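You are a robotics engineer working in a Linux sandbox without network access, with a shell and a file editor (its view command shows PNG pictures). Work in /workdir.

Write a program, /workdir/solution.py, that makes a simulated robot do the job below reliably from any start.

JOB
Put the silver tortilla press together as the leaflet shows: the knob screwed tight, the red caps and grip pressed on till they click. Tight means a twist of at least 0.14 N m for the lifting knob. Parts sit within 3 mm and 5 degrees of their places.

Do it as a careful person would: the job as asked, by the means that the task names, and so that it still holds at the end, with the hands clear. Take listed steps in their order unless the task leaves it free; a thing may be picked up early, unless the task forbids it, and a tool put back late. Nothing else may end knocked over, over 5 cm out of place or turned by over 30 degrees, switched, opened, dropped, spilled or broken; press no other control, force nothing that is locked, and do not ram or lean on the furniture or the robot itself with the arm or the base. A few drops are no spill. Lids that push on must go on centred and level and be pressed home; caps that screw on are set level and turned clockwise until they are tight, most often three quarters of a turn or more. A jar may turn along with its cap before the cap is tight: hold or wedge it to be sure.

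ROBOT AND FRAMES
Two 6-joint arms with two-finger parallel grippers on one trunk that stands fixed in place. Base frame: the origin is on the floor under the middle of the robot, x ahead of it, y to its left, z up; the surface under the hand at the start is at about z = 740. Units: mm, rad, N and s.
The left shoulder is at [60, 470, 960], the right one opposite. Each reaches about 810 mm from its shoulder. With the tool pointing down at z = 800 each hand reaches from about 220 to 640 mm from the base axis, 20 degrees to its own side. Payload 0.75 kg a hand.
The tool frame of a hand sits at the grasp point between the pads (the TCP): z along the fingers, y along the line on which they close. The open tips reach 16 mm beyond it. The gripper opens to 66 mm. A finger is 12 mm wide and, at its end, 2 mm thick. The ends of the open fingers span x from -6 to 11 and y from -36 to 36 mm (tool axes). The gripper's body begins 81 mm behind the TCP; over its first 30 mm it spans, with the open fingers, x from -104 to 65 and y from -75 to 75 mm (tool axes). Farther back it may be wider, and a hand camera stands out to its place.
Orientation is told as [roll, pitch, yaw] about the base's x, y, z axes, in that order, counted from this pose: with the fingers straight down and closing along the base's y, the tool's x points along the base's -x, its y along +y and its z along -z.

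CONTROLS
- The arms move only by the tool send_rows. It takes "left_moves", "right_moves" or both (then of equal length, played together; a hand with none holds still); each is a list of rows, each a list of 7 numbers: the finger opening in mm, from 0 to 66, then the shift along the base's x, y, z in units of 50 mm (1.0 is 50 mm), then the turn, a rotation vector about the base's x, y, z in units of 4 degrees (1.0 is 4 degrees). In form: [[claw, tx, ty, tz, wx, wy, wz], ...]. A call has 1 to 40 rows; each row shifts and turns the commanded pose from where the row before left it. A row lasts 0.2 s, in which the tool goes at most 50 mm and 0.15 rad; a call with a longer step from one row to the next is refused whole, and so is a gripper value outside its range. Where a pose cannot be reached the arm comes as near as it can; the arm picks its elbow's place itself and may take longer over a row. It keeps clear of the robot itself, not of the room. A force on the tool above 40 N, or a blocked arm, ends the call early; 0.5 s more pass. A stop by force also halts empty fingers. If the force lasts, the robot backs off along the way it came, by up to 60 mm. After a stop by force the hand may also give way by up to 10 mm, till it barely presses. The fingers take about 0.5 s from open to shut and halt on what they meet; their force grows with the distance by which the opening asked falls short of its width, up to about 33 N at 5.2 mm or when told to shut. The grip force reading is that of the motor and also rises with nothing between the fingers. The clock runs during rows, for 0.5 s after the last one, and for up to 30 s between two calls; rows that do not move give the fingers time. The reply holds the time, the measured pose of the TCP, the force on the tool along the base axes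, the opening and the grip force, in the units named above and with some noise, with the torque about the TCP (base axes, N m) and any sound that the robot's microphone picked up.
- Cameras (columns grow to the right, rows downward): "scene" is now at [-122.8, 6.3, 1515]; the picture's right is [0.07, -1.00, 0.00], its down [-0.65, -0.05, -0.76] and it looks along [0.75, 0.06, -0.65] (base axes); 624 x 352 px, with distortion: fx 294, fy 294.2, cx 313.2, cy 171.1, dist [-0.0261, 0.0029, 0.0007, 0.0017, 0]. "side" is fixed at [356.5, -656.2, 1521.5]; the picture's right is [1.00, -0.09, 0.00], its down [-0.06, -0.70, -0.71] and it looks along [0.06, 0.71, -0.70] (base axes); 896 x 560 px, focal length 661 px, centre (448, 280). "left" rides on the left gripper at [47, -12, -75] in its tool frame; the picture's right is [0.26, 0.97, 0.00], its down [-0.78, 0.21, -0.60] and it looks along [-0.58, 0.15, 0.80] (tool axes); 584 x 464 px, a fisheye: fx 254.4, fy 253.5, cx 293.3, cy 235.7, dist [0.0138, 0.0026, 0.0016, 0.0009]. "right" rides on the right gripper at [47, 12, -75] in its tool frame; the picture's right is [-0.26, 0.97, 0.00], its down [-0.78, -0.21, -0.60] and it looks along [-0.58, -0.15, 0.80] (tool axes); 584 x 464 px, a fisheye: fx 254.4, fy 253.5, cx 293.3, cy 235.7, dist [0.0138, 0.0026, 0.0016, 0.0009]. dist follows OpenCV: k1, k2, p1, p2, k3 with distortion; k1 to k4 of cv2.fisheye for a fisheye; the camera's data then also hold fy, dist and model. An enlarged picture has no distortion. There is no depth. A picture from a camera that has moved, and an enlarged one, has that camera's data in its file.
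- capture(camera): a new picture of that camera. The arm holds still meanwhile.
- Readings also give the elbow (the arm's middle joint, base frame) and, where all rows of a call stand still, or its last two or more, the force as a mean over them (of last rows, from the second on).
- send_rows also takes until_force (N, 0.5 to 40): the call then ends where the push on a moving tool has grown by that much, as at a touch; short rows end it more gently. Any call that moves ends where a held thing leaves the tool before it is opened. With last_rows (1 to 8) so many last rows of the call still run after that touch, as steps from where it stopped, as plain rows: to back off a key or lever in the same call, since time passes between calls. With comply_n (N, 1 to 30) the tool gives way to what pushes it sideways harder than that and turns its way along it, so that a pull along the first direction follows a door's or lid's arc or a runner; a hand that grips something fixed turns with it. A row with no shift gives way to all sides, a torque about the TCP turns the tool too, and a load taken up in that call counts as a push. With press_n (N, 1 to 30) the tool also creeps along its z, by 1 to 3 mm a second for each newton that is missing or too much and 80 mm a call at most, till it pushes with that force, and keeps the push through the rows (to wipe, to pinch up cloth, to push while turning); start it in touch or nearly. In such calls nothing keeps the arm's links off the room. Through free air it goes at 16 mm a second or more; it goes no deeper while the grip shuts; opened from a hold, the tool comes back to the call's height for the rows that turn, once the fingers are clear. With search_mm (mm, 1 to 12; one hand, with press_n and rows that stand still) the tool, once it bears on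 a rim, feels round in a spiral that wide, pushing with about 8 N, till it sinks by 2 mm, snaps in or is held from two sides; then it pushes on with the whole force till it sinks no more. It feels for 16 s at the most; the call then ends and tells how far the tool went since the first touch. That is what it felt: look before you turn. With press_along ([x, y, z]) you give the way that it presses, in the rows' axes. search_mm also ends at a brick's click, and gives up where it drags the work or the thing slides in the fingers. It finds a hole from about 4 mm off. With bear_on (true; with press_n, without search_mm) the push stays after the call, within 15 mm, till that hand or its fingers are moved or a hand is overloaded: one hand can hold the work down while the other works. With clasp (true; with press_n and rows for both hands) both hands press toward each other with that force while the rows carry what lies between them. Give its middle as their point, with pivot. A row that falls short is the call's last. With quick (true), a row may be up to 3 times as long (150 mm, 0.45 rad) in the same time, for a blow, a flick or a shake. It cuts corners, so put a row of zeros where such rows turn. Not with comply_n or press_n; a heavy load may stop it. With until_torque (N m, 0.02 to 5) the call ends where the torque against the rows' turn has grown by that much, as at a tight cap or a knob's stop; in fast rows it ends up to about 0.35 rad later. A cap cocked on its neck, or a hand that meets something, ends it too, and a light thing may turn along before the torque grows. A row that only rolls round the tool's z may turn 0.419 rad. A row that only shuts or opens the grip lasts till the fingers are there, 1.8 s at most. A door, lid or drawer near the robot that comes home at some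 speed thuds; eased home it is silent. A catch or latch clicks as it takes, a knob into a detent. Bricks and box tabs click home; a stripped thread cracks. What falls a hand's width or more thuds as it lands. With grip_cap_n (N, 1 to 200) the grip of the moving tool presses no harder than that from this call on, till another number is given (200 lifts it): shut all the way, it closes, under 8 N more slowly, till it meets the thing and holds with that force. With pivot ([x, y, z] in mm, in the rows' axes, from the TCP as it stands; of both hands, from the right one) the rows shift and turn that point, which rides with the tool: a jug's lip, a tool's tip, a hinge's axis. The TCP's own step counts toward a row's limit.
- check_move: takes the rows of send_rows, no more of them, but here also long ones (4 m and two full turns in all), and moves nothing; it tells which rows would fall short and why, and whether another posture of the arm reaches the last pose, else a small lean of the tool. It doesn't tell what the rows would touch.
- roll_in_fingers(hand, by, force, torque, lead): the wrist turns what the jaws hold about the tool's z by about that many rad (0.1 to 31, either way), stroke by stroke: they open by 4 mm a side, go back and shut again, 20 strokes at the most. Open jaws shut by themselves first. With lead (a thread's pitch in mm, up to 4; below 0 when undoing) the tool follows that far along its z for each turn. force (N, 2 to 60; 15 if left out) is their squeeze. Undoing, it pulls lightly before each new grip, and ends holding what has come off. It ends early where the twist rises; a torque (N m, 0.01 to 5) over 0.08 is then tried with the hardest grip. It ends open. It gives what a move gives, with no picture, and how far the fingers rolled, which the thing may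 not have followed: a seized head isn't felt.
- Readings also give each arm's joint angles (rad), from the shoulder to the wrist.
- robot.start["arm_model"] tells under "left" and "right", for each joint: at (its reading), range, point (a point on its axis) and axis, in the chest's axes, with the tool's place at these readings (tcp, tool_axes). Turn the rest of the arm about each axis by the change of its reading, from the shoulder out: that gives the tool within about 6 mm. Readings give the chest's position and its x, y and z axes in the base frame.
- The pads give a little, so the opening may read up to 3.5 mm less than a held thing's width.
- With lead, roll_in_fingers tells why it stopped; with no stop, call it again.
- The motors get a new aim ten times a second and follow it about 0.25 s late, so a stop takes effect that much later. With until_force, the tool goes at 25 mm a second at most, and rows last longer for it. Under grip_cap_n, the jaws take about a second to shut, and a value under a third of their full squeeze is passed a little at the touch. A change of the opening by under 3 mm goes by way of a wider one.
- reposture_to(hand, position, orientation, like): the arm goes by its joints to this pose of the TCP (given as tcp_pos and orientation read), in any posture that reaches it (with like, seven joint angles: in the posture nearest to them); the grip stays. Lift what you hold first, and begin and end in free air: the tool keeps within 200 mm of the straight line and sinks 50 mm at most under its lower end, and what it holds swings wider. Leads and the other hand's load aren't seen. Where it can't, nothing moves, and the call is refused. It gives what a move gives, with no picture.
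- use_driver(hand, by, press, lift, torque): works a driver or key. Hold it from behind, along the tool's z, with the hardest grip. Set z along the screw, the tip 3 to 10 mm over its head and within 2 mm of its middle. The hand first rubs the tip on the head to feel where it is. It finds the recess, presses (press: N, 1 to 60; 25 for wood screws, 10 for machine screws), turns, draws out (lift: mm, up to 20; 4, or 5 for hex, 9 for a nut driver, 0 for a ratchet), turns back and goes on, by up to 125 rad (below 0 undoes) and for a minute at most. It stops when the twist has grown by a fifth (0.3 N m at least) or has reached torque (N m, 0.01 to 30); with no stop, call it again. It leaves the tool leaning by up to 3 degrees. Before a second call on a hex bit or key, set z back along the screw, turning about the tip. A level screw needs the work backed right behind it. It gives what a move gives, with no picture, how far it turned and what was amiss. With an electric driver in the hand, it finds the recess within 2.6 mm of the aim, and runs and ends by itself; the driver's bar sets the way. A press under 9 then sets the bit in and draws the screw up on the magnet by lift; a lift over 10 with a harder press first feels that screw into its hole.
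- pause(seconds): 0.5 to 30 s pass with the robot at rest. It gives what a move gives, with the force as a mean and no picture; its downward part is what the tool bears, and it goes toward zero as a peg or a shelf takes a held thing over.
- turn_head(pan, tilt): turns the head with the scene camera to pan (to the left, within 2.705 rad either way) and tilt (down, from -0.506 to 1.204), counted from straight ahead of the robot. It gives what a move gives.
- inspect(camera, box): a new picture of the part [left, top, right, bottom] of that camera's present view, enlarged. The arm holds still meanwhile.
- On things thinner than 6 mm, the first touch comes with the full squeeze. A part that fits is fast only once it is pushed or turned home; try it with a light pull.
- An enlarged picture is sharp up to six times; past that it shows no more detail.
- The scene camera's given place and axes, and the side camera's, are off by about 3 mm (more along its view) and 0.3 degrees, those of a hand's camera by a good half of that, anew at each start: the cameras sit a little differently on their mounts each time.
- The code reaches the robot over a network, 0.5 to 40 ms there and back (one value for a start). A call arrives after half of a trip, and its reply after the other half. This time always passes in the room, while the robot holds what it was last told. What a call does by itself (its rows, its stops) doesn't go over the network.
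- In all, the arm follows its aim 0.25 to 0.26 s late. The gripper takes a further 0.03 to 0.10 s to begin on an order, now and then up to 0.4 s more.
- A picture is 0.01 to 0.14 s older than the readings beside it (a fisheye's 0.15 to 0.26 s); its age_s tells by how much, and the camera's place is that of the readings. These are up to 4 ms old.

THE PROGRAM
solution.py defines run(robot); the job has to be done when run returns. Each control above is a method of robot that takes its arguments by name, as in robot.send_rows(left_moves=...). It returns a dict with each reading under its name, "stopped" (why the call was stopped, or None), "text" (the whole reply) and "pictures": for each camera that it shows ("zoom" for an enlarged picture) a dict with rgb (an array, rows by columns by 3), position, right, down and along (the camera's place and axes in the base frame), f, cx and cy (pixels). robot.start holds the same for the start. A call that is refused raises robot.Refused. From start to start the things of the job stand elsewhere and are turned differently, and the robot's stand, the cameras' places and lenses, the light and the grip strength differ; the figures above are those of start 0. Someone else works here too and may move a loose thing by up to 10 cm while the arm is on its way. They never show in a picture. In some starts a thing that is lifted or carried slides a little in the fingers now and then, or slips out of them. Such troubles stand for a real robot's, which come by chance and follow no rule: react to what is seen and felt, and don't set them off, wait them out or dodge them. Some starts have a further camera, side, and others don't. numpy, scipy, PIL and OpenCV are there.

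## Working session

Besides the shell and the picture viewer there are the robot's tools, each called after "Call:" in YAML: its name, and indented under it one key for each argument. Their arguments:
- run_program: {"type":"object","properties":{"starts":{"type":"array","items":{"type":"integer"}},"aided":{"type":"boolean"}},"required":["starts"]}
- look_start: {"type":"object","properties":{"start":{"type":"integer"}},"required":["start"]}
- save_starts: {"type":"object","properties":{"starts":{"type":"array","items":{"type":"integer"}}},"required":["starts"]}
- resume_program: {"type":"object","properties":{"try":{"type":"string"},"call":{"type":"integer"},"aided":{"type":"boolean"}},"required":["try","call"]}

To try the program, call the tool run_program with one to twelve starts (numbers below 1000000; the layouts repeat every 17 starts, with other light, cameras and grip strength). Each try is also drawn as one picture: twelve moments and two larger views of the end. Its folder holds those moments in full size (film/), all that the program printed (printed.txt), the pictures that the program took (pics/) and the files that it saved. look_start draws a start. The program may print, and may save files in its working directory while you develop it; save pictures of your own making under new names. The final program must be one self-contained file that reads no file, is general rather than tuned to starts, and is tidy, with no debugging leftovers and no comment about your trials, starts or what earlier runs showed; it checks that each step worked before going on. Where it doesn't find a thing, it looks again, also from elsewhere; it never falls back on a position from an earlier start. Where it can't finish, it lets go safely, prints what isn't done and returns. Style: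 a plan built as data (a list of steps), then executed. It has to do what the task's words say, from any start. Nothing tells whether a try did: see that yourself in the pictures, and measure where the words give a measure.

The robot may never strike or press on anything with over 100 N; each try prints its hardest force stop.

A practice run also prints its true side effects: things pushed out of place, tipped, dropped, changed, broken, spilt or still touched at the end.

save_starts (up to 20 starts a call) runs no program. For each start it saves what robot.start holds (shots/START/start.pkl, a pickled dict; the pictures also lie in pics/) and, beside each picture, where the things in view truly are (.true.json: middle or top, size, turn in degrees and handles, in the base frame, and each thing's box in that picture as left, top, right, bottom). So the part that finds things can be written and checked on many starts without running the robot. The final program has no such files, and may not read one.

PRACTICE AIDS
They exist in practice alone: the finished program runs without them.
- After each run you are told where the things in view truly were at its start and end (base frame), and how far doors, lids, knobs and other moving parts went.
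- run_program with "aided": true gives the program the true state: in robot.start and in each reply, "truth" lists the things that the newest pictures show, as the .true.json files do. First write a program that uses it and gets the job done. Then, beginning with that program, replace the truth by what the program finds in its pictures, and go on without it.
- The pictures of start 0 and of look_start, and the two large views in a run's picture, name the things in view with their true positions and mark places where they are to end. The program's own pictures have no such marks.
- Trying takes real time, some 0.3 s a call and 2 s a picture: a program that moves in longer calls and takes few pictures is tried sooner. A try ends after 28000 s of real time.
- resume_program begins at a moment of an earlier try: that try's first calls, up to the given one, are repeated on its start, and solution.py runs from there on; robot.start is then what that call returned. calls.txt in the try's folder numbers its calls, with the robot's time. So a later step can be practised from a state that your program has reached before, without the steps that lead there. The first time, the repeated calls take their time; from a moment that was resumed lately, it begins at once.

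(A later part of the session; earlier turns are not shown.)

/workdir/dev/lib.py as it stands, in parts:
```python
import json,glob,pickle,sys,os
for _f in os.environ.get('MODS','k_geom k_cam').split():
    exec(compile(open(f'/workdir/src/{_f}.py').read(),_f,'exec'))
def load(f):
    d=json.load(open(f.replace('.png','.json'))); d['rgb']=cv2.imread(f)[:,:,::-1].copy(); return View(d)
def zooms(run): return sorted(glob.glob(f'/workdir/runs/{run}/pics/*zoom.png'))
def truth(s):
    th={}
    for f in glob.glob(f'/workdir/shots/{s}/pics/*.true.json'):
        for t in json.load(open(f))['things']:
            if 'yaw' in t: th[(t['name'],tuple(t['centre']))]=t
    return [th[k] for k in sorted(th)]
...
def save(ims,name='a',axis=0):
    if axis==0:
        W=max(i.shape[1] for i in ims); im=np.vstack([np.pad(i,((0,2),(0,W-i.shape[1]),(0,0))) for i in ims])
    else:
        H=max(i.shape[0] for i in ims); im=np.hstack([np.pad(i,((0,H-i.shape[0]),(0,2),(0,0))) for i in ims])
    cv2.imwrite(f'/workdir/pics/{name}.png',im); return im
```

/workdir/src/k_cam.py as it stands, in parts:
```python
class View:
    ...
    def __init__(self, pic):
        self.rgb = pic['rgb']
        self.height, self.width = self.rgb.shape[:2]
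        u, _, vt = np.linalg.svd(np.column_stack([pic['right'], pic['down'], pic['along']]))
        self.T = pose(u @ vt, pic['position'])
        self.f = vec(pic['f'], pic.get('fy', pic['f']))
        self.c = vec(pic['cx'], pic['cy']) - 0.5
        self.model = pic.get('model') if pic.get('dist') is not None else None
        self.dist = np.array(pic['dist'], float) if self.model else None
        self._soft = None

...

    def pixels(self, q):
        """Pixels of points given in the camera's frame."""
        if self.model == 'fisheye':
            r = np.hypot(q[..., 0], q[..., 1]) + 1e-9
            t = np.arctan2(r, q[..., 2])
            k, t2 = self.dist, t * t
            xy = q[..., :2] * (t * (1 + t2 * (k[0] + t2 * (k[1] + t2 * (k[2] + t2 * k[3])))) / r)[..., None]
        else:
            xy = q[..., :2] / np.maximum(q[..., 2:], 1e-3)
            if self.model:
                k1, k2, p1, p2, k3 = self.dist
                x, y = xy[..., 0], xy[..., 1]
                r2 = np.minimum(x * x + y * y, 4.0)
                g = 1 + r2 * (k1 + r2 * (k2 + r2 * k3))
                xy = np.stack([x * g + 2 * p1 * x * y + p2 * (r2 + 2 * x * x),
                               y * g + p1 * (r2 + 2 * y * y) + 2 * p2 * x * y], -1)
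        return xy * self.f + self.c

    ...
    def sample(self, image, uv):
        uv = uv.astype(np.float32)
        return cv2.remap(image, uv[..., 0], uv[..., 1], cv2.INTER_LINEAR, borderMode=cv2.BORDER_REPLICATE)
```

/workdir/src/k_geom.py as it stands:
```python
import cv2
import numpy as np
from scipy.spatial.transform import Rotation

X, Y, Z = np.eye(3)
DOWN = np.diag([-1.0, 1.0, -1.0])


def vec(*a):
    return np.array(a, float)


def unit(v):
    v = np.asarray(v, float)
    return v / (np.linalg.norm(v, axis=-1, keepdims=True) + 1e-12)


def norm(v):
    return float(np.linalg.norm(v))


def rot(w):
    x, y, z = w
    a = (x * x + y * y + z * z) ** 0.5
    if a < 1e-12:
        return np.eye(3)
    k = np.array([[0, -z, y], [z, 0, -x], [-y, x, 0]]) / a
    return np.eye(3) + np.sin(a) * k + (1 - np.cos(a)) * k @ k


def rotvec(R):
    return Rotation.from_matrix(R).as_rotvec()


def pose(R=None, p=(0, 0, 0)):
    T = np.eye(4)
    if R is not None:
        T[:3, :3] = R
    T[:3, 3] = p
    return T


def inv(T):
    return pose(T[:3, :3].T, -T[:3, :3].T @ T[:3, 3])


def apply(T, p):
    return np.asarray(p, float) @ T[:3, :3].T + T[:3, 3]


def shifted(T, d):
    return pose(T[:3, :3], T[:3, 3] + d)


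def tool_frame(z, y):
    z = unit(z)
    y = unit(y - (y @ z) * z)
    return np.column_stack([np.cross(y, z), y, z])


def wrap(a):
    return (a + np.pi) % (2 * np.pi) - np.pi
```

View /workdir/pics/a.png

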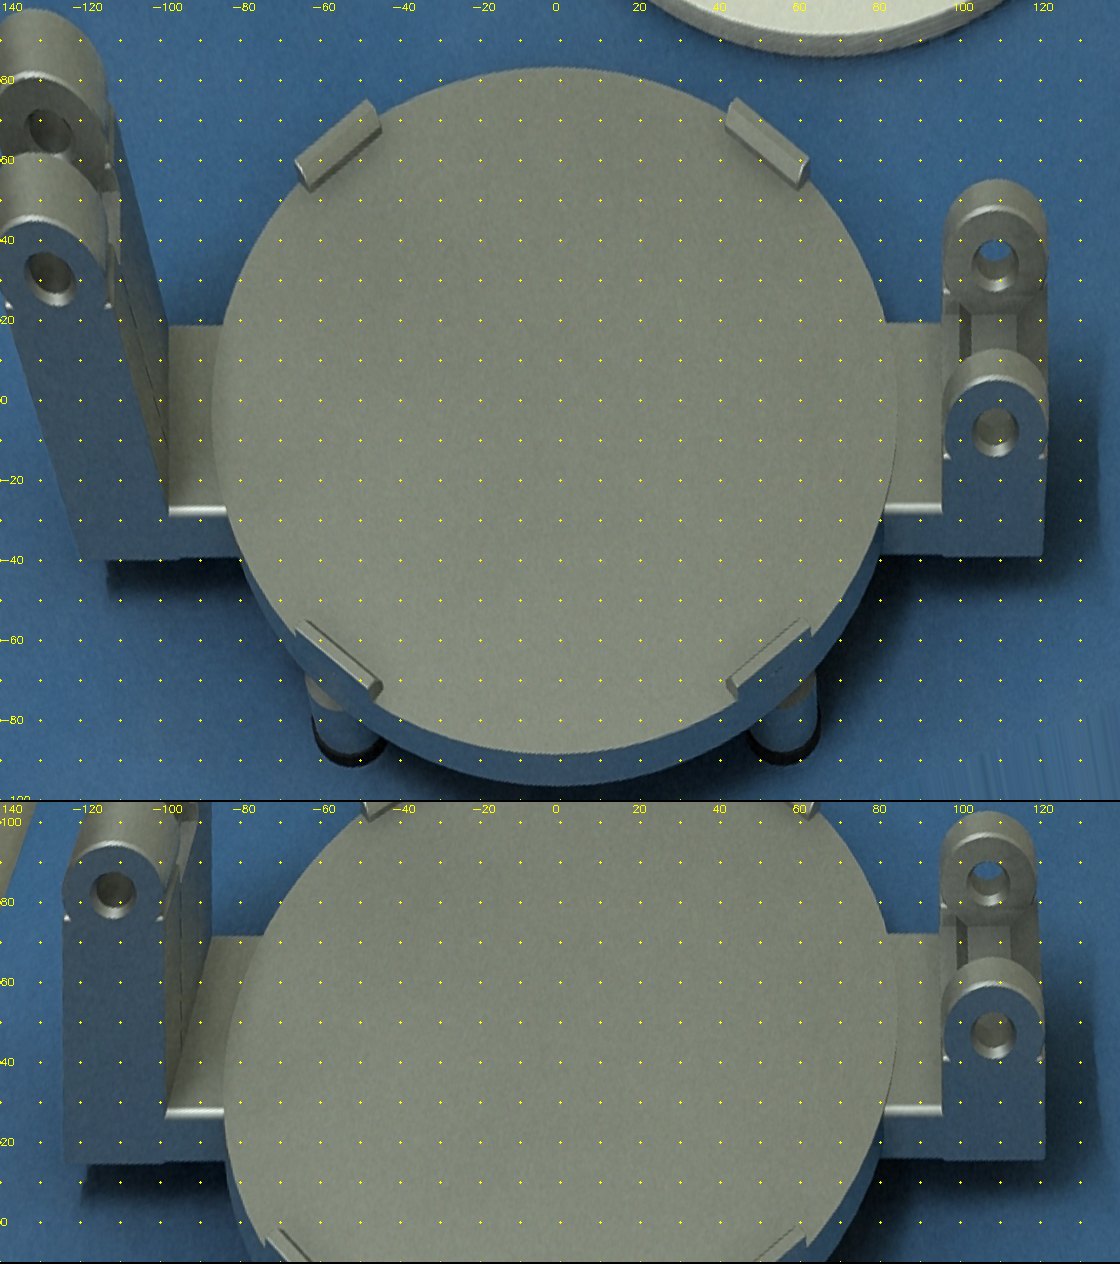

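```bash
cd /workdir; sed -i 's/^from scipy.spatial.transform import Rotation/from scipy.spatial import ConvexHull\nfrom scipy.spatial.transform import Rotation/' src/k_geom.py
cat > src/k_solid.py <<'EOF'
def across(a):
    u = unit(np.cross(a, X if abs(a[0]) < 0.8 else Y))
    return u, np.cross(a, u)


class Solid:
    """A part as a union of convex hulls and turned pieces, with the edges that a camera sees of it."""

    def __init__(self, step, tone='any'):
        self.step, self.tone = step, tone
        self.hulls, self.rods, self.cones, self.rows = [], [], [], []

    def _edge(self, p, t, n1, n2, fillet, inner):
        """inner: weight of the edge where it is not on the outline."""
        tail = np.tile([fillet, inner], (len(p), 1))
        self.rows.append(np.hstack([p] + [np.broadcast_to(a, p.shape) for a in (t, n1, n2)] + [tail]))

    def hull(self, points, fillet=0.0, inner=1.0):
        h = ConvexHull(points)
        eq = h.equations
        self.hulls.append(eq[np.sort(np.unique(eq.round(3) + 0.0, axis=0, return_index=True)[1])])
        seen = {}
        for i, around in enumerate(h.neighbors):
            for j in around:
                if eq[i, :3] @ eq[j, :3] < 0.995:
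                    pair = sorted((eq[i, :3], eq[j, :3]), key=lambda n: n @ (1.0, 0.37, 0.11))
                    seen[tuple(sorted(set(h.simplices[i]) & set(h.simplices[j])))] = pair
        for (a, b), (n1, n2) in sorted(seen.items()):
            a, b = h.points[a], h.points[b]
            n = int(norm(b - a) / self.step + 0.63)
            if n:
                self._edge(a + np.outer((np.arange(n) + 0.5) / n, b - a), unit(b - a), n1, n2, fillet, inner)
        return self

    def box(self, xs, ys, zs, fillet=0.0, inner=1.0, T=np.eye(4)):
        return self.hull(apply(T, [(x, y, z) for x in xs for y in ys for z in zs]), fillet, inner)

    def prism(self, xs, outline, fillet=0.0, inner=1.0, T=np.eye(4)):
        return self.hull(apply(T, [(x, y, z) for x in xs for y, z in outline]), fillet, inner)

    def _circle(self, axis, r):
        u, v = across(axis)
        n = max(14, int(2 * np.pi * r / self.step + 0.37))
        a = (np.arange(n)[:, None] + 0.31) * 2 * np.pi / n
        return np.cos(a) * u + np.sin(a) * v, np.cos(a) * v - np.sin(a) * u

    def turned(self, origin, axis, profile):
        """profile: (height, radius, fillet, inner) of each corner, in rising height."""
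        origin = np.array(origin, float)
        line = [(profile[0][0], 0.0)] + [c[:2] for c in profile] + [(profile[-1][0], 0.0)]
        normals = [unit([a[1] - b[1], b[0] - a[0]]) for a, b in zip(line, line[1:])]
        for i, (h, r, fillet, inner) in enumerate(profile):
            out, along = self._circle(axis, r)
            n1, n2 = (n[0] * axis + n[1] * out for n in normals[i:i + 2])
            self._edge(origin + h * axis + r * out, along, n1, n2, fillet, inner)
        for a, b in zip(profile, profile[1:]):
            if b[0] > a[0]:
                self.rods.append([*origin, *axis, a[0], b[0], min(a[1], b[1]) - 0.25 * max(a[2], b[2])])
                self.cones.append((origin, axis, a, b))
        return self

    def rod(self, origin, axis, heights, r, fillet=0.0, inner=1.0):
        return self.turned(origin, axis, [(h, r, fillet, inner) for h in heights])

    def ring(self, centre, normal, r, inner=1.0):
        """A circle drawn on a face, such as the mouth of a hole."""
        out, along = self._circle(normal, r)
        self._edge(centre + r * out, along, normal, normal, 0.0, inner)
        return self

    def done(self):
        """Packs the pieces and drops the edges that are buried or lie flush in the union."""
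        most = max([len(h) for h in self.hulls] + [1])
        self.planes = np.array([np.vstack([h] + [h[:1]] * (most - len(h))) for h in self.hulls]).reshape(-1, most, 4)
        self.rods = np.array(self.rods).reshape(-1, 9)
        self.every = rows = np.vstack(self.rows)
        p, t, n1, n2 = (rows[:, i:i + 3] for i in (0, 3, 6, 9))
        mark = (n1 * n2).sum(1) > 0.9999
        probes = [p + 0.4 * n + 1.2 * np.cross(n, t) * np.sign((np.cross(n, t) * m).sum(1))[:, None]
                  for n, m in ((n1, n2), (n2, n1))]
        flush = np.any([self.depth(q - 0.8 * n) > 0 for q, n in zip(probes, (n1, n2))], 0)
        buried = self.depth(p + 0.5 * unit(n1 + n2)) > 0
        self.keep = ~buried & (mark | ~flush)
        self.edges = rows[self.keep]
        self.centre = (p.min(0) + p.max(0)) / 2
        self.radius = np.linalg.norm(p - self.centre, axis=1).max()
        return self

    def _radial(self, p):
        d = p[:, None] - self.rods[:, :3]
        h = (d * self.rods[:, 3:6]).sum(-1)
        return h, d - h[..., None] * self.rods[:, 3:6]

    def depth(self, p):
        """How deep the points lie in the part; outside, minus about their distance from it."""
        inside = [-(np.einsum('hkc,nc->nhk', self.planes[..., :3], p) + self.planes[..., 3]).max(-1)]
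        h, out = self._radial(p)
        inside.append(np.minimum(np.minimum(h - self.rods[:, 6], self.rods[:, 7] - h),
                                 self.rods[:, 8] - np.linalg.norm(out, axis=-1)))
        return np.hstack(inside).max(1)

    def hides(self, p, eye, shrink=0.45):
        """Whether the part lies between each point and the eye."""
        hidden = np.zeros(len(p), bool)
        if len(self.planes):
            flat = self.planes.reshape(-1, 4)
            a = (p @ flat[:, :3].T + flat[:, 3] + shrink).reshape(len(p), *self.planes.shape[:2])
            b = self.planes[..., :3] @ eye + self.planes[..., 3] + shrink
            t = a / (a - b + 1e-9)
            enter = np.where(a > 0, np.where(b > 0, 2.0, t), 0.0).max(-1)
            leave = np.where((a <= 0) & (b > 0), t, 1.0).min(-1)
            hidden |= (enter < leave).any(1)
        if len(self.rods):
            h, out = self._radial(p)
            h1, out1 = self._radial(eye[None])
            d = out1 - out
            a, b = (d * d).sum(-1) + 1e-9, (d * out).sum(-1)
            root = b * b - a * ((out * out).sum(-1) - (self.rods[:, 8] - shrink) ** 2)
            span = np.sqrt(np.maximum(root, 0))
            t0, t1 = ((self.rods[:, k] + s - h) / (h1 - h + 1e-9) for k, s in ((6, shrink), (7, -shrink)))
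            enter = np.maximum(np.maximum((-b - span) / a, np.minimum(t0, t1)), 0)
            leave = np.minimum(np.minimum((-b + span) / a, np.maximum(t0, t1)), 1)
            hidden |= (enter < leave).any(1)
        return hidden

    def outline(self, eye):
        """Edge points as seen from the eye, with tangents, weights and, on the outline, outward normals."""
        e = self.edges
        p, t, n1, n2, fillet = e[:, :3], e[:, 3:6], e[:, 6:9], e[:, 9:12], e[:, 12:13]
        look = unit(eye - p)
        f1, f2 = (n1 * look).sum(1), (n2 * look).sum(1)
        rim = (f1 * f2 < 0)[:, None]
        side = unit(np.cross(t, look))
        side *= np.sign((side * (n1 + n2)).sum(1))[:, None]
        core = p - fillet * (n1 + n2) / (1.0 + (n1 * n2).sum(1))[:, None]
        found = [np.hstack([core + fillet * np.where(rim, side, unit(n1 + n2)), t, side * rim,
                            np.where(rim, 1.0, e[:, 13:]) * (np.maximum(f1, f2) > 0.08)[:, None]])]
        for origin, axis, a, b in self.cones:
            n = int((b[0] - a[0] - a[2] - b[2]) / self.step + 0.63)
            if n < 1:
                continue
            d = eye - origin
            flat = d - (d @ axis) * axis
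            slope = (b[1] - a[1]) / (b[0] - a[0])
            c = (a[1] + slope * (d @ axis - a[0])) / (norm(flat) + 1e-9)
            h = a[0] + a[2] + (np.arange(n)[:, None] + 0.5) / n * (b[0] - a[0] - a[2] - b[2])
            u = unit(flat)
            w = vec(axis[1] * u[2] - axis[2] * u[1], axis[2] * u[0] - axis[0] * u[2], axis[0] * u[1] - axis[1] * u[0])
            for sign in (1, -1):
                out = c * u + sign * np.sqrt(max(1 - c * c, 0)) * w
                row = np.empty((n, 10))
                row[:, :3] = origin + h * axis + (a[1] + slope * (h - a[0])) * out
                row[:, 3:] = [*unit(axis + slope * out), *unit(out - slope * axis), abs(c) < 0.97]
                found.append(row)
        return np.vstack(found)
EOF
cat > src/k_fit.py <<'EOF'
class Frame:
    """A pose in its parent's frame, which a fit may change within a spread (mm and rad, its own axes)."""

    def __init__(self, T, spread=None, parent=None, solid=None):
        self.T, self.start, self.parent, self.solid = T.copy(), T.copy(), parent, solid
        self.spread = None if spread is None else np.repeat(spread, 6 // len(spread)).astype(float)
        self.score = self.count = 0.0

    @property
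    def world(self):
        return self.T if self.parent is None else self.parent.world @ self.T

    def loose(self):
        above = [] if self.parent is None else self.parent.loose()
        return above + ([] if self.spread is None else [self])

    def moved(self):
        d = inv(self.start) @ self.T
        return np.r_[d[:3, 3], rotvec(d[:3, :3])]


def visible_edges(view, camera, body, blockers):
    """The body's edge points that the view shows: (points, tangents, outward normals, weights) in the camera."""
    eye = camera.world[:3, 3]
    T = body.world
    e = body.solid.outline(apply(inv(T), eye))
    M = inv(camera.world) @ T
    q = apply(M, e[:, :3])
    e = e[(e[:, 9] > 0) & (q[:, 2] > 8) & view.inside(view.pixels(q), 4)]
    if body.solid.tone != 'any':
        e = e[np.abs(e[:, 6:9]).sum(1) + (e[:, 9] > 0.99) > 0]
    for other in [body] + [b for b in blockers if b is not body]:
        back = inv(other.world)
        if len(e):
            e = e[~other.solid.hides(apply(back @ T, e[:, :3]), apply(back, eye))]
    return apply(M, e[:, :3]), e[:, 3:6] @ M[:3, :3].T, e[:, 6:9] @ M[:3, :3].T, e[:, 9]


class Match:
    """Picture edges found across the edges of one body in one view."""

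    def __init__(self, view, camera, body, blockers, reach):
        self.view, self.camera, self.body = view, camera, body
        q, t, out, self.weight = visible_edges(view, camera, body, blockers)
        self.local = apply(inv(body.world) @ camera.world, q)
        if not len(q):
            return
        self.uv = view.pixels(q)
        along = unit(view.pixels(q + 0.2 * t) - self.uv)
        self.normal = along[:, ::-1] * (1, -1)
        facing = np.sign(((view.pixels(q + 0.2 * out) - self.uv) * self.normal).sum(1))
        self.scale = view.f[0] / np.median(np.linalg.norm(q, axis=1))
        step = max(0.6, reach * self.scale / 9)
        level = int(np.clip(np.log2(step) + 0.3, 0, 3))
        s = np.arange(-24, 25) * step
        image = view.level(level, body.solid.tone)
        centre = self.uv[:, None] + s[:, None] * self.normal[:, None]
        gap = max(1.5, step) * along[:, None]
        lanes = [view.sample(image, (centre + k * gap) / 2 ** level).reshape(len(q), len(s), -1) for k in (-1, 0, 1)]
        mean = sum(lanes) / 3
        slope = (mean[:, 2:] - mean[:, :-2]) / (2 * step / 2 ** level)
        g = np.linalg.norm(slope, axis=-1)
        crossing = np.linalg.norm(lanes[2] - lanes[0], axis=-1)[:, 1:-1] / (2 * max(1.5, step) / 2 ** level)
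        clean = np.maximum(g - 1.2 * crossing, 0)
        if body.solid.tone != 'any':
            clean *= slope[..., 0] * facing[:, None] <= 0
        lo, mid, hi = g[:, :-2], g[:, 1:-1], g[:, 2:]
        peak = (mid > lo) & (mid >= hi)
        clean = clean[:, 1:-1] ** 2
        self.strength = peak * clean / (clean + 16.0)
        self.offset = s[2:-2] + step * np.clip(0.5 * (lo - hi) / np.minimum(lo - 2 * mid + hi, -1e-6), -0.5, 0.5)
        best = np.argsort(-self.strength, axis=1)[:, :10]
        self.strength, self.offset = (np.take_along_axis(a, best, 1) for a in (self.strength, self.offset))

    def pull(self, reach):
        """For each point, the pixels to its likely edge and the trust in them."""
        q = apply(inv(self.camera.world) @ self.body.world, self.local)
        uv = self.view.pixels(q)
        gap = self.offset - ((uv - self.uv) * self.normal).sum(1)[:, None]
        sigma = max(reach * self.scale, 0.9)
        a = self.strength * np.exp(-0.5 * (gap / sigma) ** 2)
        total = a.sum(1) + 1e-9
        slope = np.stack([((self.view.pixels(q + 0.05 * e) - uv) * self.normal).sum(1) / 0.05 for e in (X, Y, Z)], 1)
        return (a * gap).sum(1) / total, self.weight * total / (total + 0.25), slope, sigma, a.max(1)

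    def rows(self, slope, frames):
        p = apply(self.body.world, self.local)
        slope = slope @ self.camera.world[:3, :3].T
        J = np.zeros((len(p), 6 * len(frames)))
        for sign, chain in ((1, self.body.loose()), (-1, self.camera.loose())):
            for f in chain:
                T, i = f.world, 6 * frames.index(f)
                s = slope @ T[:3, :3]
                J[:, i:i + 6] += sign * np.hstack([s, np.cross(apply(inv(T), p), s)])
        return J


def fit(shots, bodies, blockers=(), reach=6.0, finest=0.25):
    """Moves the loose frames till the bodies' edges lie on those of the (view, camera) shots; scores each body."""
    blockers = list(bodies) + list(blockers)
    frames = list(dict.fromkeys(f for x in list(bodies) + [c for _, c in shots] for f in x.loose()))
    prior = np.concatenate([np.maximum(f.spread, 1e-5) for f in frames] + [[]]) ** -2.0
    while True:
        matches = [m for m in (Match(v, c, b, blockers, reach) for v, c in shots for b in bodies) if len(m.local)]
        for _ in range(4 if frames else 0):
            H = np.diag(prior)
            g = -prior * np.concatenate([f.moved() for f in frames])
            for m in matches:
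                gap, trust, slope, sigma, _ = m.pull(reach)
                J = m.rows(slope, frames)
                w = trust / (2.0 * sigma) ** 2
                H += (J.T * w) @ J
                g += (J.T * w) @ gap
            for f, d in zip(frames, 1.3 * np.linalg.solve(H, g).reshape(-1, 6)):
                f.T = f.T @ pose(rot(d[3:]), d[:3])
        if reach <= finest:
            break
        reach = max(reach * 0.55, finest)
    for b in bodies:
        mine = [m for m in matches if m.body is b]
        b.count = sum(m.weight.sum() for m in mine)
        b.score = sum(m.weight @ m.pull(1.3 * reach)[4] for m in mine) / (b.count + 3)
    return matches
EOF
python3 - <<'EOF'
import re
s=open('/workdir/src/k_cam.py').read()
a=s.index('        self._soft = None'); b=s.index('    def pixels')
s=s[:a]+'''        self.levels = {}

    def level(self, n, tone='any'):
        """The picture halved n times, as colours with the dark tones spread or as the strength of one tone."""
        if (n, tone) not in self.levels:
            if n:
                image = cv2.pyrDown(self.level(n - 1, tone))
            elif tone == 'red':
                c = self.level(0)
                image = 1.5 * np.clip(c[..., 0] - np.maximum(c[..., 1], c[..., 2]), 0, 90)
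            elif tone == 'dark':
                image = -1.5 * self.level(0).max(-1)
            else:
                image = 16 * np.sqrt(cv2.GaussianBlur(self.rgb.astype(np.float32), (0, 0), 0.8) + 8)
            self.levels[n, tone] = image
        return self.levels[n, tone]

'''+s[b:]
open('/workdir/src/k_cam.py','w').write(s)
EOF
sed -i "s/'k_geom k_cam'/'k_geom k_cam k_solid k_fit'/" dev/lib.py
cat >> dev/lib.py <<'EOF'
def overlay(v,cam,bodies,blockers=(),k=1.0,crop=False,cols=((0,255,255),(0,255,0),(255,0,255),(255,255,0),(0,128,255))):
    im=cv2.resize(v.rgb[:,:,::-1],None,fx=k,fy=k,interpolation=cv2.INTER_CUBIC); al=[]
    for i,b in enumerate(bodies):
        q=visible_edges(v,cam,b,list(bodies)+list(blockers))[0]
        if len(q):
            uv=(v.pixels(q)+0.5)*k-0.5; al.append(uv)
            for u in uv: cv2.circle(im,(int(round(u[0]*16)),int(round(u[1]*16))),14,cols[i%len(cols)],-1,cv2.LINE_AA,4)
    if crop and al:
        uv=np.vstack(al); a=np.maximum(uv.min(0)-25,0).astype(int); b=(uv.max(0)+25).astype(int); im=im[a[1]:b[1],a[0]:b[0]]
    return im
def fitparams(build,P,free,items,reaches=(2,1,0.6,0.4,0.3,0.25,0.25),sig=1.5):
    """items: list of (view,camFrame,bodyFrame[,blockers]); shared shape parameters."""
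    P=dict(P); P0=dict(P)
    for reach in reaches:
        S=build(**P); Ss=[]
        for k in free:
            S2=build(**{**P,k:P[k]+1e-3}); assert S2.every.shape==S.every.shape,k
            S2.edges=S2.every[S.keep]; Ss.append(S2)
        frames=list(dict.fromkeys(f for it in items for x in it[1:3] for f in x.loose()))
        n=6*len(frames); data=[]
        for it in items:
            v,c,b=it[:3]; b.solid=S; bl=list(it[3]) if len(it)>3 else []
            m=Match(v,c,b,[b]+bl,reach)
            if not len(m.local): continue
            eye=apply(inv(b.world),c.world[:3,3]); e=S.outline(eye)
            from scipy.spatial import cKDTree
            idx=cKDTree(e[:,:3]).query(m.local)[1]
            D=np.stack([(S2.outline(eye)[idx,:3]-e[idx,:3])/1e-3 for S2 in Ss],-1); D[np.abs(D)>20]=0
            data.append((m,D))
        for _ in range(5):
            pr=np.concatenate([np.maximum(f.spread,1e-5) for f in frames]+[np.full(len(free),sig)])**-2.
            H=np.diag(pr); g=-pr*np.concatenate([f.moved() for f in frames]+[[P[k]-P0[k] for k in free]])
            for m,D in data:
                gap,trust,slope,sigma,_=m.pull(reach)
                J=np.hstack([m.rows(slope,frames),np.einsum('nc,nck->nk',slope@(inv(m.camera.world)@m.body.world)[:3,:3],D)])
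                w=trust/(2*sigma)**2; H+=(J.T*w)@J; g+=(J.T*w)@gap
            d=np.linalg.solve(H,g)
            for f,x in zip(frames,d[:n].reshape(-1,6)): f.T=f.T@pose(rot(x[3:]),x[:3])
            for k,x in zip(free,d[n:]): P[k]+=x
            for m,D in data: m.local=m.local+D@d[n:]
    sd=np.sqrt(np.diag(np.linalg.inv(H)))[n:]
    print('  '.join(f'{k}={P[k]:.2f}({s:.2f})' for k,s in zip(free,sd)))
    S=build(**P)
    for it in items: it[2].solid=S
    return P
def tpose(t,dz=None):
    return pose(rot(Z*np.radians(t['yaw'])),(t['centre'][0],t['centre'][1],t['foot_top_z'][0]))
EOF
cat > dev/models.py <<'EOF'
def turn(deg): return pose(rot(Z*np.radians(deg)))
def base_model(R=86,top=28,bot=18,w=23,a0=14,a1=27,L=110,er=13,zl=44,zt=80,gl=15,gt=9,hole=5.8,lug=40,lr=81,lh=5,ll=12,foot=55,fr=9,f=1.0):
    s=Solid(3.0)
    s.rod((0,0,0),Z,(bot,top),R,0.3)
    for sy,zh,g in ((1,zl,gl),(-1,zt,gt)):
        s.box((-w,w),(sy*70,sy*(L-er+2)),(a0,a1),f,0.3)
        s.box((-w,w),(sy*(L-er),sy*(L+er)),(a0,zh-11),f,0.5)
        for sx in (-1,1):
            s.box((sx*g,sx*w),(sy*(L-er),sy*(L+er)),(zh-14,zh),f,0.5)
            s.rod((0,sy*L,zh),X,sorted((sx*g,sx*w)),er,f,0.6)
            for x,n in ((sx*w,sx),(sx*g,-sx)): s.ring(vec(x,sy*L,zh),n*X,hole)
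            T=turn(sx*(90-lug) if sy>0 else 180+sx*(90-lug))
            s.prism((-ll,ll),[(lr,top-1),(lr,top+lh-3),(lr+3,top+lh),(lr+5,top+lh),(lr+5,top-1)],0.3,0.4,T)
            s.turned((sx*foot,sy*foot,0),Z,[(0,fr,0.3,1),(3,fr,0,1),(bot,fr-1,0,0)])
    return s.done()
EOF
cat > dev/m2.py <<'EOF'
exec(open('/workdir/dev/lib.py').read()); exec(open('/workdir/dev/models.py').read())
import inspect,time
def defaults(f): return {k:float(p.default) for k,p in inspect.signature(f).parameters.items()}
S=base_model(); items=[]
for s,f in [(s,zooms(f'004_start{s}')[0]) for s in (1,3,8,9,11,13)]+[(0,zooms('002_start0')[6])]:
    v=load(f); t=[t for t in truth(s) if t['name']=='press base'][0]
    b=Frame(tpose(t),(5,0.008),solid=S); c=Frame(v.T); t0=time.time()
    fit([(v,c)],[b],reach=5); print(s,b.moved().round(3),round(b.score,2),b.count,time.time()-t0); items.append((v,c,b))
P=defaults(base_model)
P=fitparams(base_model,P,[k for k in P if k not in('R','top')],items,sig=3)
for v,c,b in items: fit([(v,c)],[b],reach=0.5); print(b.moved().round(3),round(b.score,2))
save([overlay(v,c,[b],k=1.6,crop=True) for v,c,b in (items[0],items[6])])
EOF
python3 dev/m2.py
```

```text
1 [ 1.675e+00 -1.595e+00  1.312e+00  3.000e-03 -3.000e-03 -1.000e-03] 0.55 638.2 0.09966254234313965
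3 [-6.490e-01  1.947e+00  6.755e+00  1.000e-03  1.000e-03  3.000e-03] 0.47 656.8 0.1054079532623291
8 [ 0.162 -1.838 -0.724 -0.002  0.002 -0.   ] 0.52 657.0 0.08691930770874023
9 [ 2.613e+00 -8.030e-01  1.006e+00  2.000e-03 -2.000e-03 -2.000e-03] 0.51 622.0 0.0877227783203125
11 [ 2.200e-01  1.169e+00  1.954e+00 -1.000e-03  5.000e-03 -3.000e-03] 0.47 649.0 0.09317445755004883
13 [-0.745  1.408 -0.873 -0.003 -0.004  0.002] 0.51 644.0 0.08902287483215332
0 [ 2.911e+00 -1.815e+00  1.497e+00 -3.000e-03 -4.000e-03  2.000e-03] 0.46 617.2 0.09132885932922363
bot=18.65(0.08)  w=24.18(0.08)  a0=14.11(0.12)  a1=26.11(0.15)  L=109.94(0.05)  er=12.92(0.04)  zl=45.81(0.10)  zt=81.83(0.10)  gl=16.35(0.10)  gt=8.32(0.11)  hole=5.82(0.05)  lug=40.04(0.06)  lr=80.62(0.06)  lh=4.67(0.08)  ll=11.97(0.08)  foot=55.98(0.10)  fr=9.03(0.10)  f=1.11(0.22)
[ 1.046 -1.622  0.726  0.002  0.002  0.002] 0.74
[ 9.580e-01  1.312e+00  5.290e+00  0.000e+00 -3.000e-03  0.000e+00] 0.69
[ 6.170e-01 -1.792e+00 -1.094e+00  0.000e+00 -1.000e-03  1.000e-03] 0.72
[ 1.569e+00 -9.650e-01  1.090e-01  0.000e+00  3.000e-03  1.000e-03] 0.72
[ 1.497  0.76   0.615 -0.002 -0.    -0.007] 0.7
[-1.591e+00  1.649e+00 -1.686e+00 -0.000e+00  0.000e+00  1.000e-03] 0.74
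[ 2.172 -1.466  0.732  0.    -0.     0.   ] 0.71
```

View /workdir/pics/a.png

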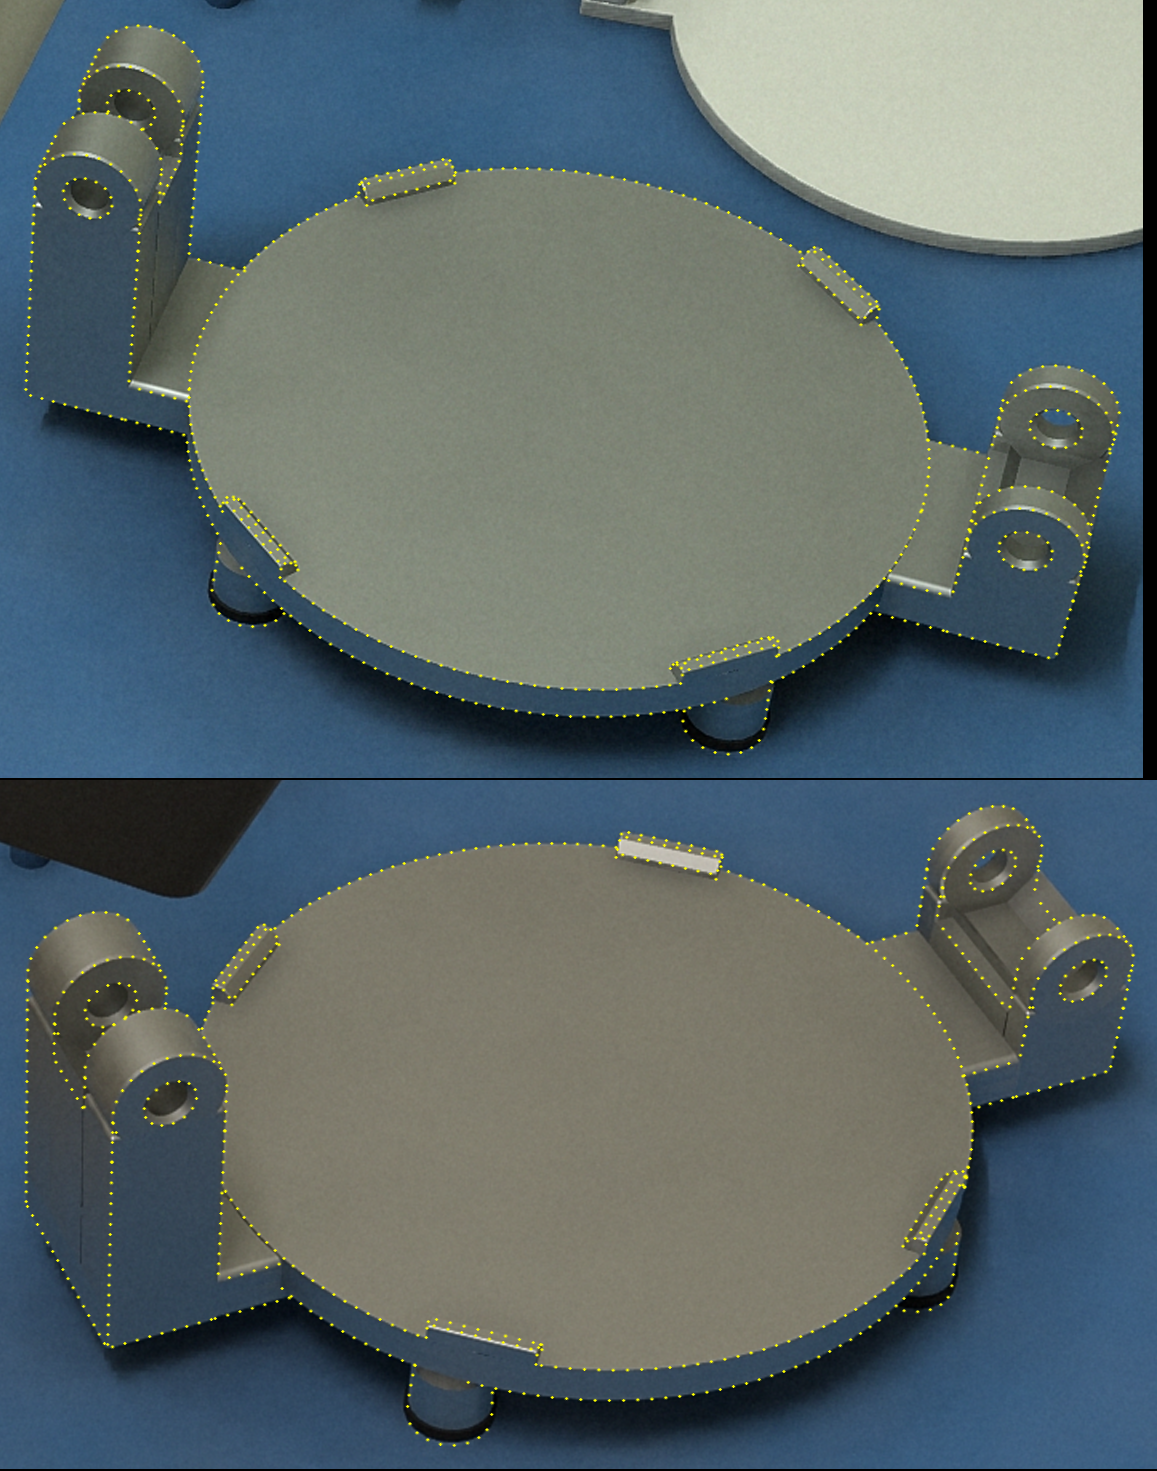

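```bash
cd /workdir; cat > src/k_kin.py <<'EOF'
UPPER_ARM, FOREARM, HAND, ELBOW_BEND = 305.94, 300.0, 199.7, 0.1974
LIMITS = np.array([[-3.05, 3.05], [-1.81, 1.22], [0.2, 3.10], [-3.05, 3.05], [-1.83, 2.19], [-3.05, 3.05]])


class Chain:
    """Kinematics of one arm; q holds waist, shoulder, elbow, forearm roll, wrist pitch and wrist roll."""

    def __init__(self, side):
        self.sign = 1 if side == 'right' else -1
        self.shoulder = vec(60, -470 * self.sign, 960)

    def links(self, q):
        """Elbow, wrist, forearm axes and tool pose."""
        waist = rot(Z * self.sign * q[0])
        elbow = self.shoulder + waist @ rot(Y * (q[1] + ELBOW_BEND)) @ Z * UPPER_ARM
        fore = waist @ rot(Y * (q[1] + q[2]))
        wrist = elbow + fore[:, 2] * FOREARM
        R = fore @ rot(Z * self.sign * q[3]) @ rot(Y * q[4]) @ rot(Z * self.sign * q[5])
        return elbow, wrist, fore, pose(R, wrist + R[:, 2] * HAND)

    def forward(self, q):
        return self.links(q)[3]

    def jacobian(self, q):
        elbow, wrist, fore, T = self.links(q)
        bend = fore @ rot(Z * self.sign * q[3]) @ Y
        axes = np.array([Z * self.sign, fore[:, 1], fore[:, 1], fore[:, 2] * self.sign, bend, T[:3, 2] * self.sign])
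        points = np.array([self.shoulder, self.shoulder, elbow, wrist, wrist, wrist])
        return np.vstack([np.cross(axes, T[:3, 3] - points).T, axes.T])

    def stretch(self, T):
        return norm(T[:3, 3] - HAND * T[:3, 2] - self.shoulder)

    def solve(self, T, margin=0.0):
        """The postures that reach the pose, the joints that far within their limits."""
        w = T[:3, 3] - HAND * T[:3, 2] - self.shoulder
        d = norm(w)
        if not 120 < d < UPPER_ARM + FOREARM - 0.5:
            return []
        heading = np.arctan2(w[1], w[0])
        upper = np.arccos(w[2] / d) - np.arccos((UPPER_ARM ** 2 + d * d - FOREARM ** 2) / (2 * UPPER_ARM * d))
        fore = upper + np.arccos((d * d - UPPER_ARM ** 2 - FOREARM ** 2) / (2 * UPPER_ARM * FOREARM))
        M = (rot(Z * heading) @ rot(Y * fore)).T @ T[:3, :3]
        found = []
        for s in (1, -1):
            q = vec(self.sign * heading, upper - ELBOW_BEND, fore - upper + ELBOW_BEND,
                    self.sign * np.arctan2(s * M[1, 2], s * M[0, 2]), s * np.arccos(np.clip(M[2, 2], -1, 1)),
                    self.sign * np.arctan2(s * M[2, 1], -s * M[2, 0]))
            if (q > LIMITS[:, 0] + margin).all() and (q < LIMITS[:, 1] - margin).all():
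                found.append(q)
        return found

    def near(self, T, q, margin=0.0):
        """The posture for the pose that lies next to q, or None."""
        found = [p for p in self.solve(T, margin) if np.abs(p - q)[3:].max() < 1.5]
        return min(found, key=lambda p: norm(p - q)) if found else None
EOF
cat > dev/h.py <<'EOF'
def tcp(r, h):
    return pose(Rotation.from_euler('xyz', r[h + '_orientation']).as_matrix() @ DOWN, r[h + '_tcp_pos'])
def rows(T0, T1, claw=66, v=40, w=0.12):
    d = T1[:3, 3] - T0[:3, 3]; a = rotvec(T1[:3, :3] @ T0[:3, :3].T)
    n = int(max(1, np.ceil(norm(d) / v), np.ceil(norm(a) / w)))
    return [[claw, *(d / n / 50), *(np.degrees(a) / n / 4)]] * n
def err(T, C):
    return np.r_[T[:3,3]-C[:3,3], np.degrees(rotvec(T[:3,:3]@C[:3,:3].T))]
np.set_printoptions(precision=2, suppress=True, linewidth=200)
EOF
cat > dev/e2.py <<'EOF'
def run(robot):
    s = robot.start; h='left'; ch=Chain(h)
    J=lambda r: np.delete(r[h+'_joint angles'],2)
    print('fk', err(ch.forward(J(s)), tcp(s,h)), err(Chain('right').forward(np.delete(s['right_joint angles'],2)), tcp(s,'right')))
    C = tcp(s, h)
    def go(T, tag='', still=0, **k):
        nonlocal C
        r = robot.send_rows(left_moves=rows(C, T)+[[66,0,0,0,0,0,0]]*still, **k); C = T
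        q=J(r); qc=ch.near(C,q)
        print(tag, r['clock'], err(tcp(r,h),C), (1000*(q-qc)).round().astype(int), r[h+'_contact_force'])
        return r
    T0 = pose(rot(Z*-0.6)@rot(Y*-0.6)@DOWN, (470, 230, 880))
    go(T0,'T0'); go(T0,'still',3)
    for ax in (X,Z):
        for k in [1,2,3,4,5,6,4,2,0,-2,-4,-6,0]:
            go(shifted(T0, ax*k), str(k))
    for amp in (8,):
      for tgt in (T0, shifted(T0,(2,0,0)), shifted(T0,(0,0,-2))):
        q0=ch.near(tgt,J(s)*0+ch.solve(T0)[0]); R=[]
        for a in (1,-0.8,0.6,-0.45,0.3,-0.2,0.1,0):
            T=ch.forward(q0+a*np.array([12,12,16,30,30,30])*1e-3); R+=rows(C,T); C=T
        r=robot.send_rows(left_moves=R); q=J(r)
        print('dither', r['clock'], err(tcp(r,h),C), (1000*(q-q0)).round().astype(int), r[h+'_contact_force'])
EOF
cat src/k_geom.py src/k_kin.py dev/h.py dev/e2.py > solution.py
```

```text
(no output)
```

Call:
run_program:
  starts: [1]
  aided: true

```text
start 1: the program ran to its end; ended at 29 s after 31 calls; force stops 0; side effects: none; picture: runs/005_start1/film.png
truly, at the start (base frame, mm): press base middle [572.0, 160.0, 798.0], turned -90.0 degrees; lower press plate middle [640.0, 357.0, 766.0], turned -176.0 degrees; upper press plate middle [588.0, -55.0, 772.0], turned -90.0 degrees; press lever middle [497.0, 426.0, 770.0], turned -180.0 degrees; pivot pin middle [447.0, -190.0, 792.0], turned -90.0 degrees; pivot pin middle [507.0, -190.0, 792.0], turned -90.0 degrees; pin cap middle [385.0, -120.0, 749.0], turned 111.0 degrees; pin cap middle [541.0, -270.0, 749.0], turned -171.0 degrees; lever grip middle [370.0, 168.0, 779.0], turned 34.0 degrees; lifting knob middle [385.0, 42.0, 753.0], turned 104.0 degrees; red salsa jar middle [452.0, -335.0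, 776.0], turned -100.0 degrees; blue parts board middle [572.0, 160.0, 768.0], turned -90.0 degrees; green salsa jar middle [472.0, -425.0, 776.0], turned -98.0 degrees
truly, at the end (base frame, mm): press base middle [572.0, 160.0, 798.0], turned -90.0 degrees; lower press plate middle [640.0, 357.0, 766.0], turned -176.0 degrees; upper press plate middle [588.0, -55.0, 772.0], turned -90.0 degrees; press lever middle [497.0, 426.0, 770.0], turned -180.0 degrees; pivot pin middle [447.0, -190.0, 792.0], turned -90.0 degrees; pivot pin middle [507.0, -190.0, 792.0], turned -90.0 degrees; pin cap middle [385.0, -120.0, 749.0], turned 111.0 degrees; pin cap middle [541.0, -270.0, 749.0], turned -171.0 degrees; lever grip middle [370.0, 168.0, 779.0], turned 34.0 degrees; lifting knob middle [385.0, 42.0, 753.0], turned 104.0 degrees; blue parts board middle [572.0, 160.0, 768.0], turned -90.0 degrees; red salsa jar middle [452.0, -335.0, 776.0], turned -100.0 degrees; green salsa jar middle [472.0, -425.0, 776.0], turned -98.0 degrees; press leaflet middle [877.0, 156.0, 873.0], turned -90.0 degrees
, 2.0]
2 5.0 [-3.8   0.9   5.8  -0.97  0.18 -0.62] [ -9 -22  11  78  11 -82] [-1.9, 0.8, 1.4]
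3 5.8 [-4.2   2.2   3.3  -0.81  0.41 -0.67] [-10 -17  14  80  10 -86] [-3.0, 1.2, 1.3]
4 6.5 [-4.9   2.3   3.4  -0.81  0.41 -0.67] [-10 -19  17  78   8 -84] [-4.4, 2.1, 0.0]
5 7.2 [-5.3   2.4   3.8  -0.79  0.26 -0.55] [ -9 -22  19  78   7 -83] [-5.4, 2.0, 0.0]
6 7.9 [-5.1   1.8   4.   -0.87  0.32 -0.62] [ -8 -20  17  76   9 -81] [-5.1, 2.4, 0.2]
4 8.6 [-3.    1.8   3.9  -0.81  0.41 -0.62] [-10 -15  10  79  12 -86] [-3.4, 1.5, 1.0]
2 9.3 [-0.9   1.8   3.8  -0.87  0.32 -0.56] [-13 -11   3  82  15 -89] [0.5, -0.2, 0.8]
0 10.1 [-1.    1.9   1.5  -0.72  0.7  -0.51] [-14  -6   1  79  14 -85] [3.4, -0.5, 1.0]
-2 10.8 [-0.9   1.7   0.5  -0.66  0.8  -0.51] [-13  -2  -1  82  14 -86] [3.4, -1.1, 0.0]
-4 11.5 [-0.6   1.7  -1.1  -0.56  0.94 -0.5 ] [-14   3  -3  80  15 -87] [4.1, -1.1, -0.7]
-6 12.2 [-1.6   2.1  -3.7  -0.37  1.22 -0.5 ] [-13   7  -1  81  16 -86] [3.9, -2.0, -0.7]
0 13.0 [-5.4   0.7  -1.2  -0.53  0.99 -0.62] [ -5  -6  11  69   9 -70] [-3.4, 1.3, -1.1]
1 13.7 [-5.3   1.1  -2.2  -0.5   1.03 -0.56] [ -7  -4  12  71   9 -73] [-2.1, -0.4, -1.3]
2 14.4 [-5.1   1.1  -3.   -0.5   1.03 -0.56] [ -7  -2  12  73   6 -75] [-2.6, 0.8, -1.5]
3 15.1 [-5.1   1.2  -4.2  -0.37  1.23 -0.62] [ -7   0  13  71   9 -74] [-0.8, 0.7, -2.0]
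4 15.8 [-5.5   1.3  -5.3  -0.34  1.27 -0.61] [ -7   2  12  72   9 -74] [-2.1, 0.9, -2.3]
5 16.6 [-5.3   1.2  -6.   -0.34  1.27 -0.61] [ -7   4  13  74   6 -76] [-2.3, 1.1, -3.1]
6 17.3 [-5.5   1.3  -7.   -0.27  1.37 -0.67] [ -7   6  14  73   7 -78] [-2.3, 0.2, -2.1]
4 18.0 [-5.3   1.3  -4.8  -0.27  1.37 -0.67] [ -7   2  10  70  13 -74] [-1.0, 1.5, -1.6]
2 18.7 [-5.1   1.1  -2.5  -0.42  1.33 -0.68] [ -7  -2   8  69  17 -70] [-0.8, 0.4, -0.8]
0 19.4 [-4.1   0.7   0.7  -0.63  0.85 -0.73] [ -7  -6   6  74  16 -78] [-1.0, 0.3, 1.0]
-2 20.2 [-2.6   0.1   3.5  -0.87  0.32 -0.5 ] [ -9 -11   4  75  11 -80] [1.3, -1.1, 1.2]
-4 20.9 [-2.3  -0.1   5.6  -0.93  0.22 -0.67] [ -9 -15   2  75  14 -79] [-0.5, -0.6, 1.7]
-6 21.6 [-2.4   0.    7.2  -1.03  0.08 -0.68] [ -9 -19   4  78  13 -81] [1.9, -1.4, 2.6]
0 22.3 [-3.4   1.    0.1  -0.74  0.51 -0.67] [ -9  -6  11  79   4 -85] [0.7, 0.2, -1.1]
dither 24.6 [-5.3   4.5  -2.5  -0.2   1.31 -0.32] [-12  -6  13  67  18 -71] [-2.0, 1.7, -1.1]
dither 27.0 [-4.5   3.2   0.9  -0.5   1.04 -0.79] [-13 -11  10  83  20 -93] [-2.8, 2.0, -0.8]
dither 29.4 [-3.9   2.3   1.4  -0.56  0.94 -0.79] [-12 -11   6  84  22 -94] [-1.5, 1.4, 1.4]
```

```bash
cd /workdir; head -5 runs/005_start1/printed.txt; MODS='k_geom k_cam k_kin' python3 - <<'EOF'
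exec(open('/workdir/dev/lib.py').read())
ch=Chain('left'); print(ch.solve(pose(rot(Z*-0.6)@rot(Y*-0.6)@DOWN, (470, 230, 880))))
for s in range(6):
    d=pickle.load(open(f'shots/{s}/start.pkl','rb'))
    for h in ('left','right'):
        m=d['arm_model'][h]; q=np.delete(m['at'],2); T=Chain(h).forward(q)
        print(h,(T[:3,3]-np.array(m['tcp'])-[0,0,960]).round(1), np.degrees(rotvec(T[:3,:3]@np.array(m['tool_axes']))).round(2), d[h+'_orientation'])
EOF
```

```text
fk [ 0.1  -0.04  0.31 -0.05 -0.03  0.  ] [ 0.45  0.2   0.38  0.11  0.05 -0.07]
T0 2.3 [-1.8  -0.2   8.6  -0.85  0.1  -0.75] [ -7 -20   1  64  19 -71] [1.7, -1.0, 2.3]
still 3.6 [-1.8   0.    8.1  -1.13  0.01 -0.65] [ -9 -20   3  78  14 -82] [1.7, -0.8, 2.6]
1 4.3 [-2.8   0.7   6.2  -0.97  0.18 -0.62] [ -9 -20   7  80  13 -85] [-1.4, 0.3, 2.0]
2 5.0 [-3.8   0.9   5.8  -0.97  0.18 -0.62] [ -9 -22  11  78  11 -82] [-1.9, 0.8, 1.4]
[array([ 0.50771534,  0.2473893 ,  2.01510146,  0.18566782,  0.28574193,
       -0.25453603]), array([ 0.50771534,  0.2473893 ,  2.01510146, -2.95592483, -0.28574193,
        2.88705662])]
left [ 0.2 -0.4 -0. ] [-0.01  0.04 -0.04] [0.009, 0.007, 0.0]
right [ 0.2  0.4 -0. ] [0.01 0.04 0.04] [-0.005, 0.005, 0.002]
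left [ 0.2 -0.3 -0.2] [ 0.01  0.05 -0.04] [0.009, 0.007, 0.0]
right [ 0.1  0.4 -0.1] [0.   0.04 0.05] [-0.009, 0.007, 0.002]
left [ 0.2 -0.4 -0.1] [ 0.    0.05 -0.04] [0.009, 0.009, 0.0]
right [ 0.2  0.4 -0.2] [-0.01  0.05  0.05] [-0.01, 0.005, 0.002]
left [ 0.2 -0.3 -0. ] [ 0.01  0.05 -0.04] [0.009, 0.009, -0.002]
right [ 0.3 -0.3 -0. ] [0.   0.04 0.05] [0.023, 0.028, 0.0]
left [ 0.2 -0.3 -0. ] [-0.    0.04 -0.04] [0.009, 0.007, -0.002]
right [ 0.2  0.3 -0. ] [-0.    0.05  0.05] [-0.005, 0.005, 0.002]
left [ 0.3 -0.3 -0. ] [ 0.01  0.05 -0.05] [0.008, 0.007, 0.0]
right [ 0.2  0.3 -0.2] [-0.01  0.05  0.05] [-0.007, 0.009, 0.002]
```

```bash
cd /workdir; cat > dev/e3.py <<'EOF'
import pickle
def run(robot):
    s = robot.start; log=[]
    for h,sg in (('left',1),):
        ch=Chain(h)
        J=lambda r: np.delete(r[h+'_joint angles'],2)
        C = tcp(s, h)
        def go(T, tag='', still=0, **k):
            nonlocal C
            r = robot.send_rows(**{h+'_moves':rows(C, T)+[[66,0,0,0,0,0,0]]*still}, **k); C = T
            q=J(r); qc=ch.near(C,q)
            log.append((h,tag,r['clock'],q,qc,r[h+'_contact_force'],r[h+'_wrist_torque'],tcp(r,h)))
            return r
        T0 = pose(rot(Z*-0.6*sg)@rot(Y*-0.3)@DOWN, (500, 200*sg, 900))
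        r=go(T0,'T0'); q0=ch.near(T0,J(r))
        for j,amp in enumerate((20,25,25,60,60,60)):
            for k in [1,2,1.5,1,0.5,0,-0.5,-1,-2,-1.5,-1,-.5,0]:
                go(ch.forward(q0+np.eye(6)[j]*k*amp*1e-3), (j,k*amp),still=1)
        for i,T in enumerate([T0, pose(rot(Z*-0.6)@rot(Y*-0.8)@DOWN, (500, 250, 860)), pose(rot(Z*-1.57)@rot(Y*-0.7)@DOWN, (465, 240, 860)),pose(rot(Z*-1.57)@rot(Y*-0.4)@DOWN, (465, 200, 880)),
                 pose(rot(Z*-1.57)@rot(Y*-0.7)@rot(Z*1.5)@DOWN, (500, 200, 900)),pose(rot(Z*0.3)@rot(Y*-0.5)@DOWN, (430, 160, 900))]):
            r=go(T,('view',i),still=2); print(r['text'].split('\n')[9][:100])
            p=robot.capture(camera=h)['pictures'][h]
            robot.inspect(camera=h,box=[172,116,412,356])
            robot.inspect(camera='side',box=[330,100,700,400])
    pickle.dump(log,open('log.pkl','wb'))
EOF
cat src/k_geom.py src/k_kin.py dev/h.py dev/e3.py > solution.py
```

```text
(no output)
```

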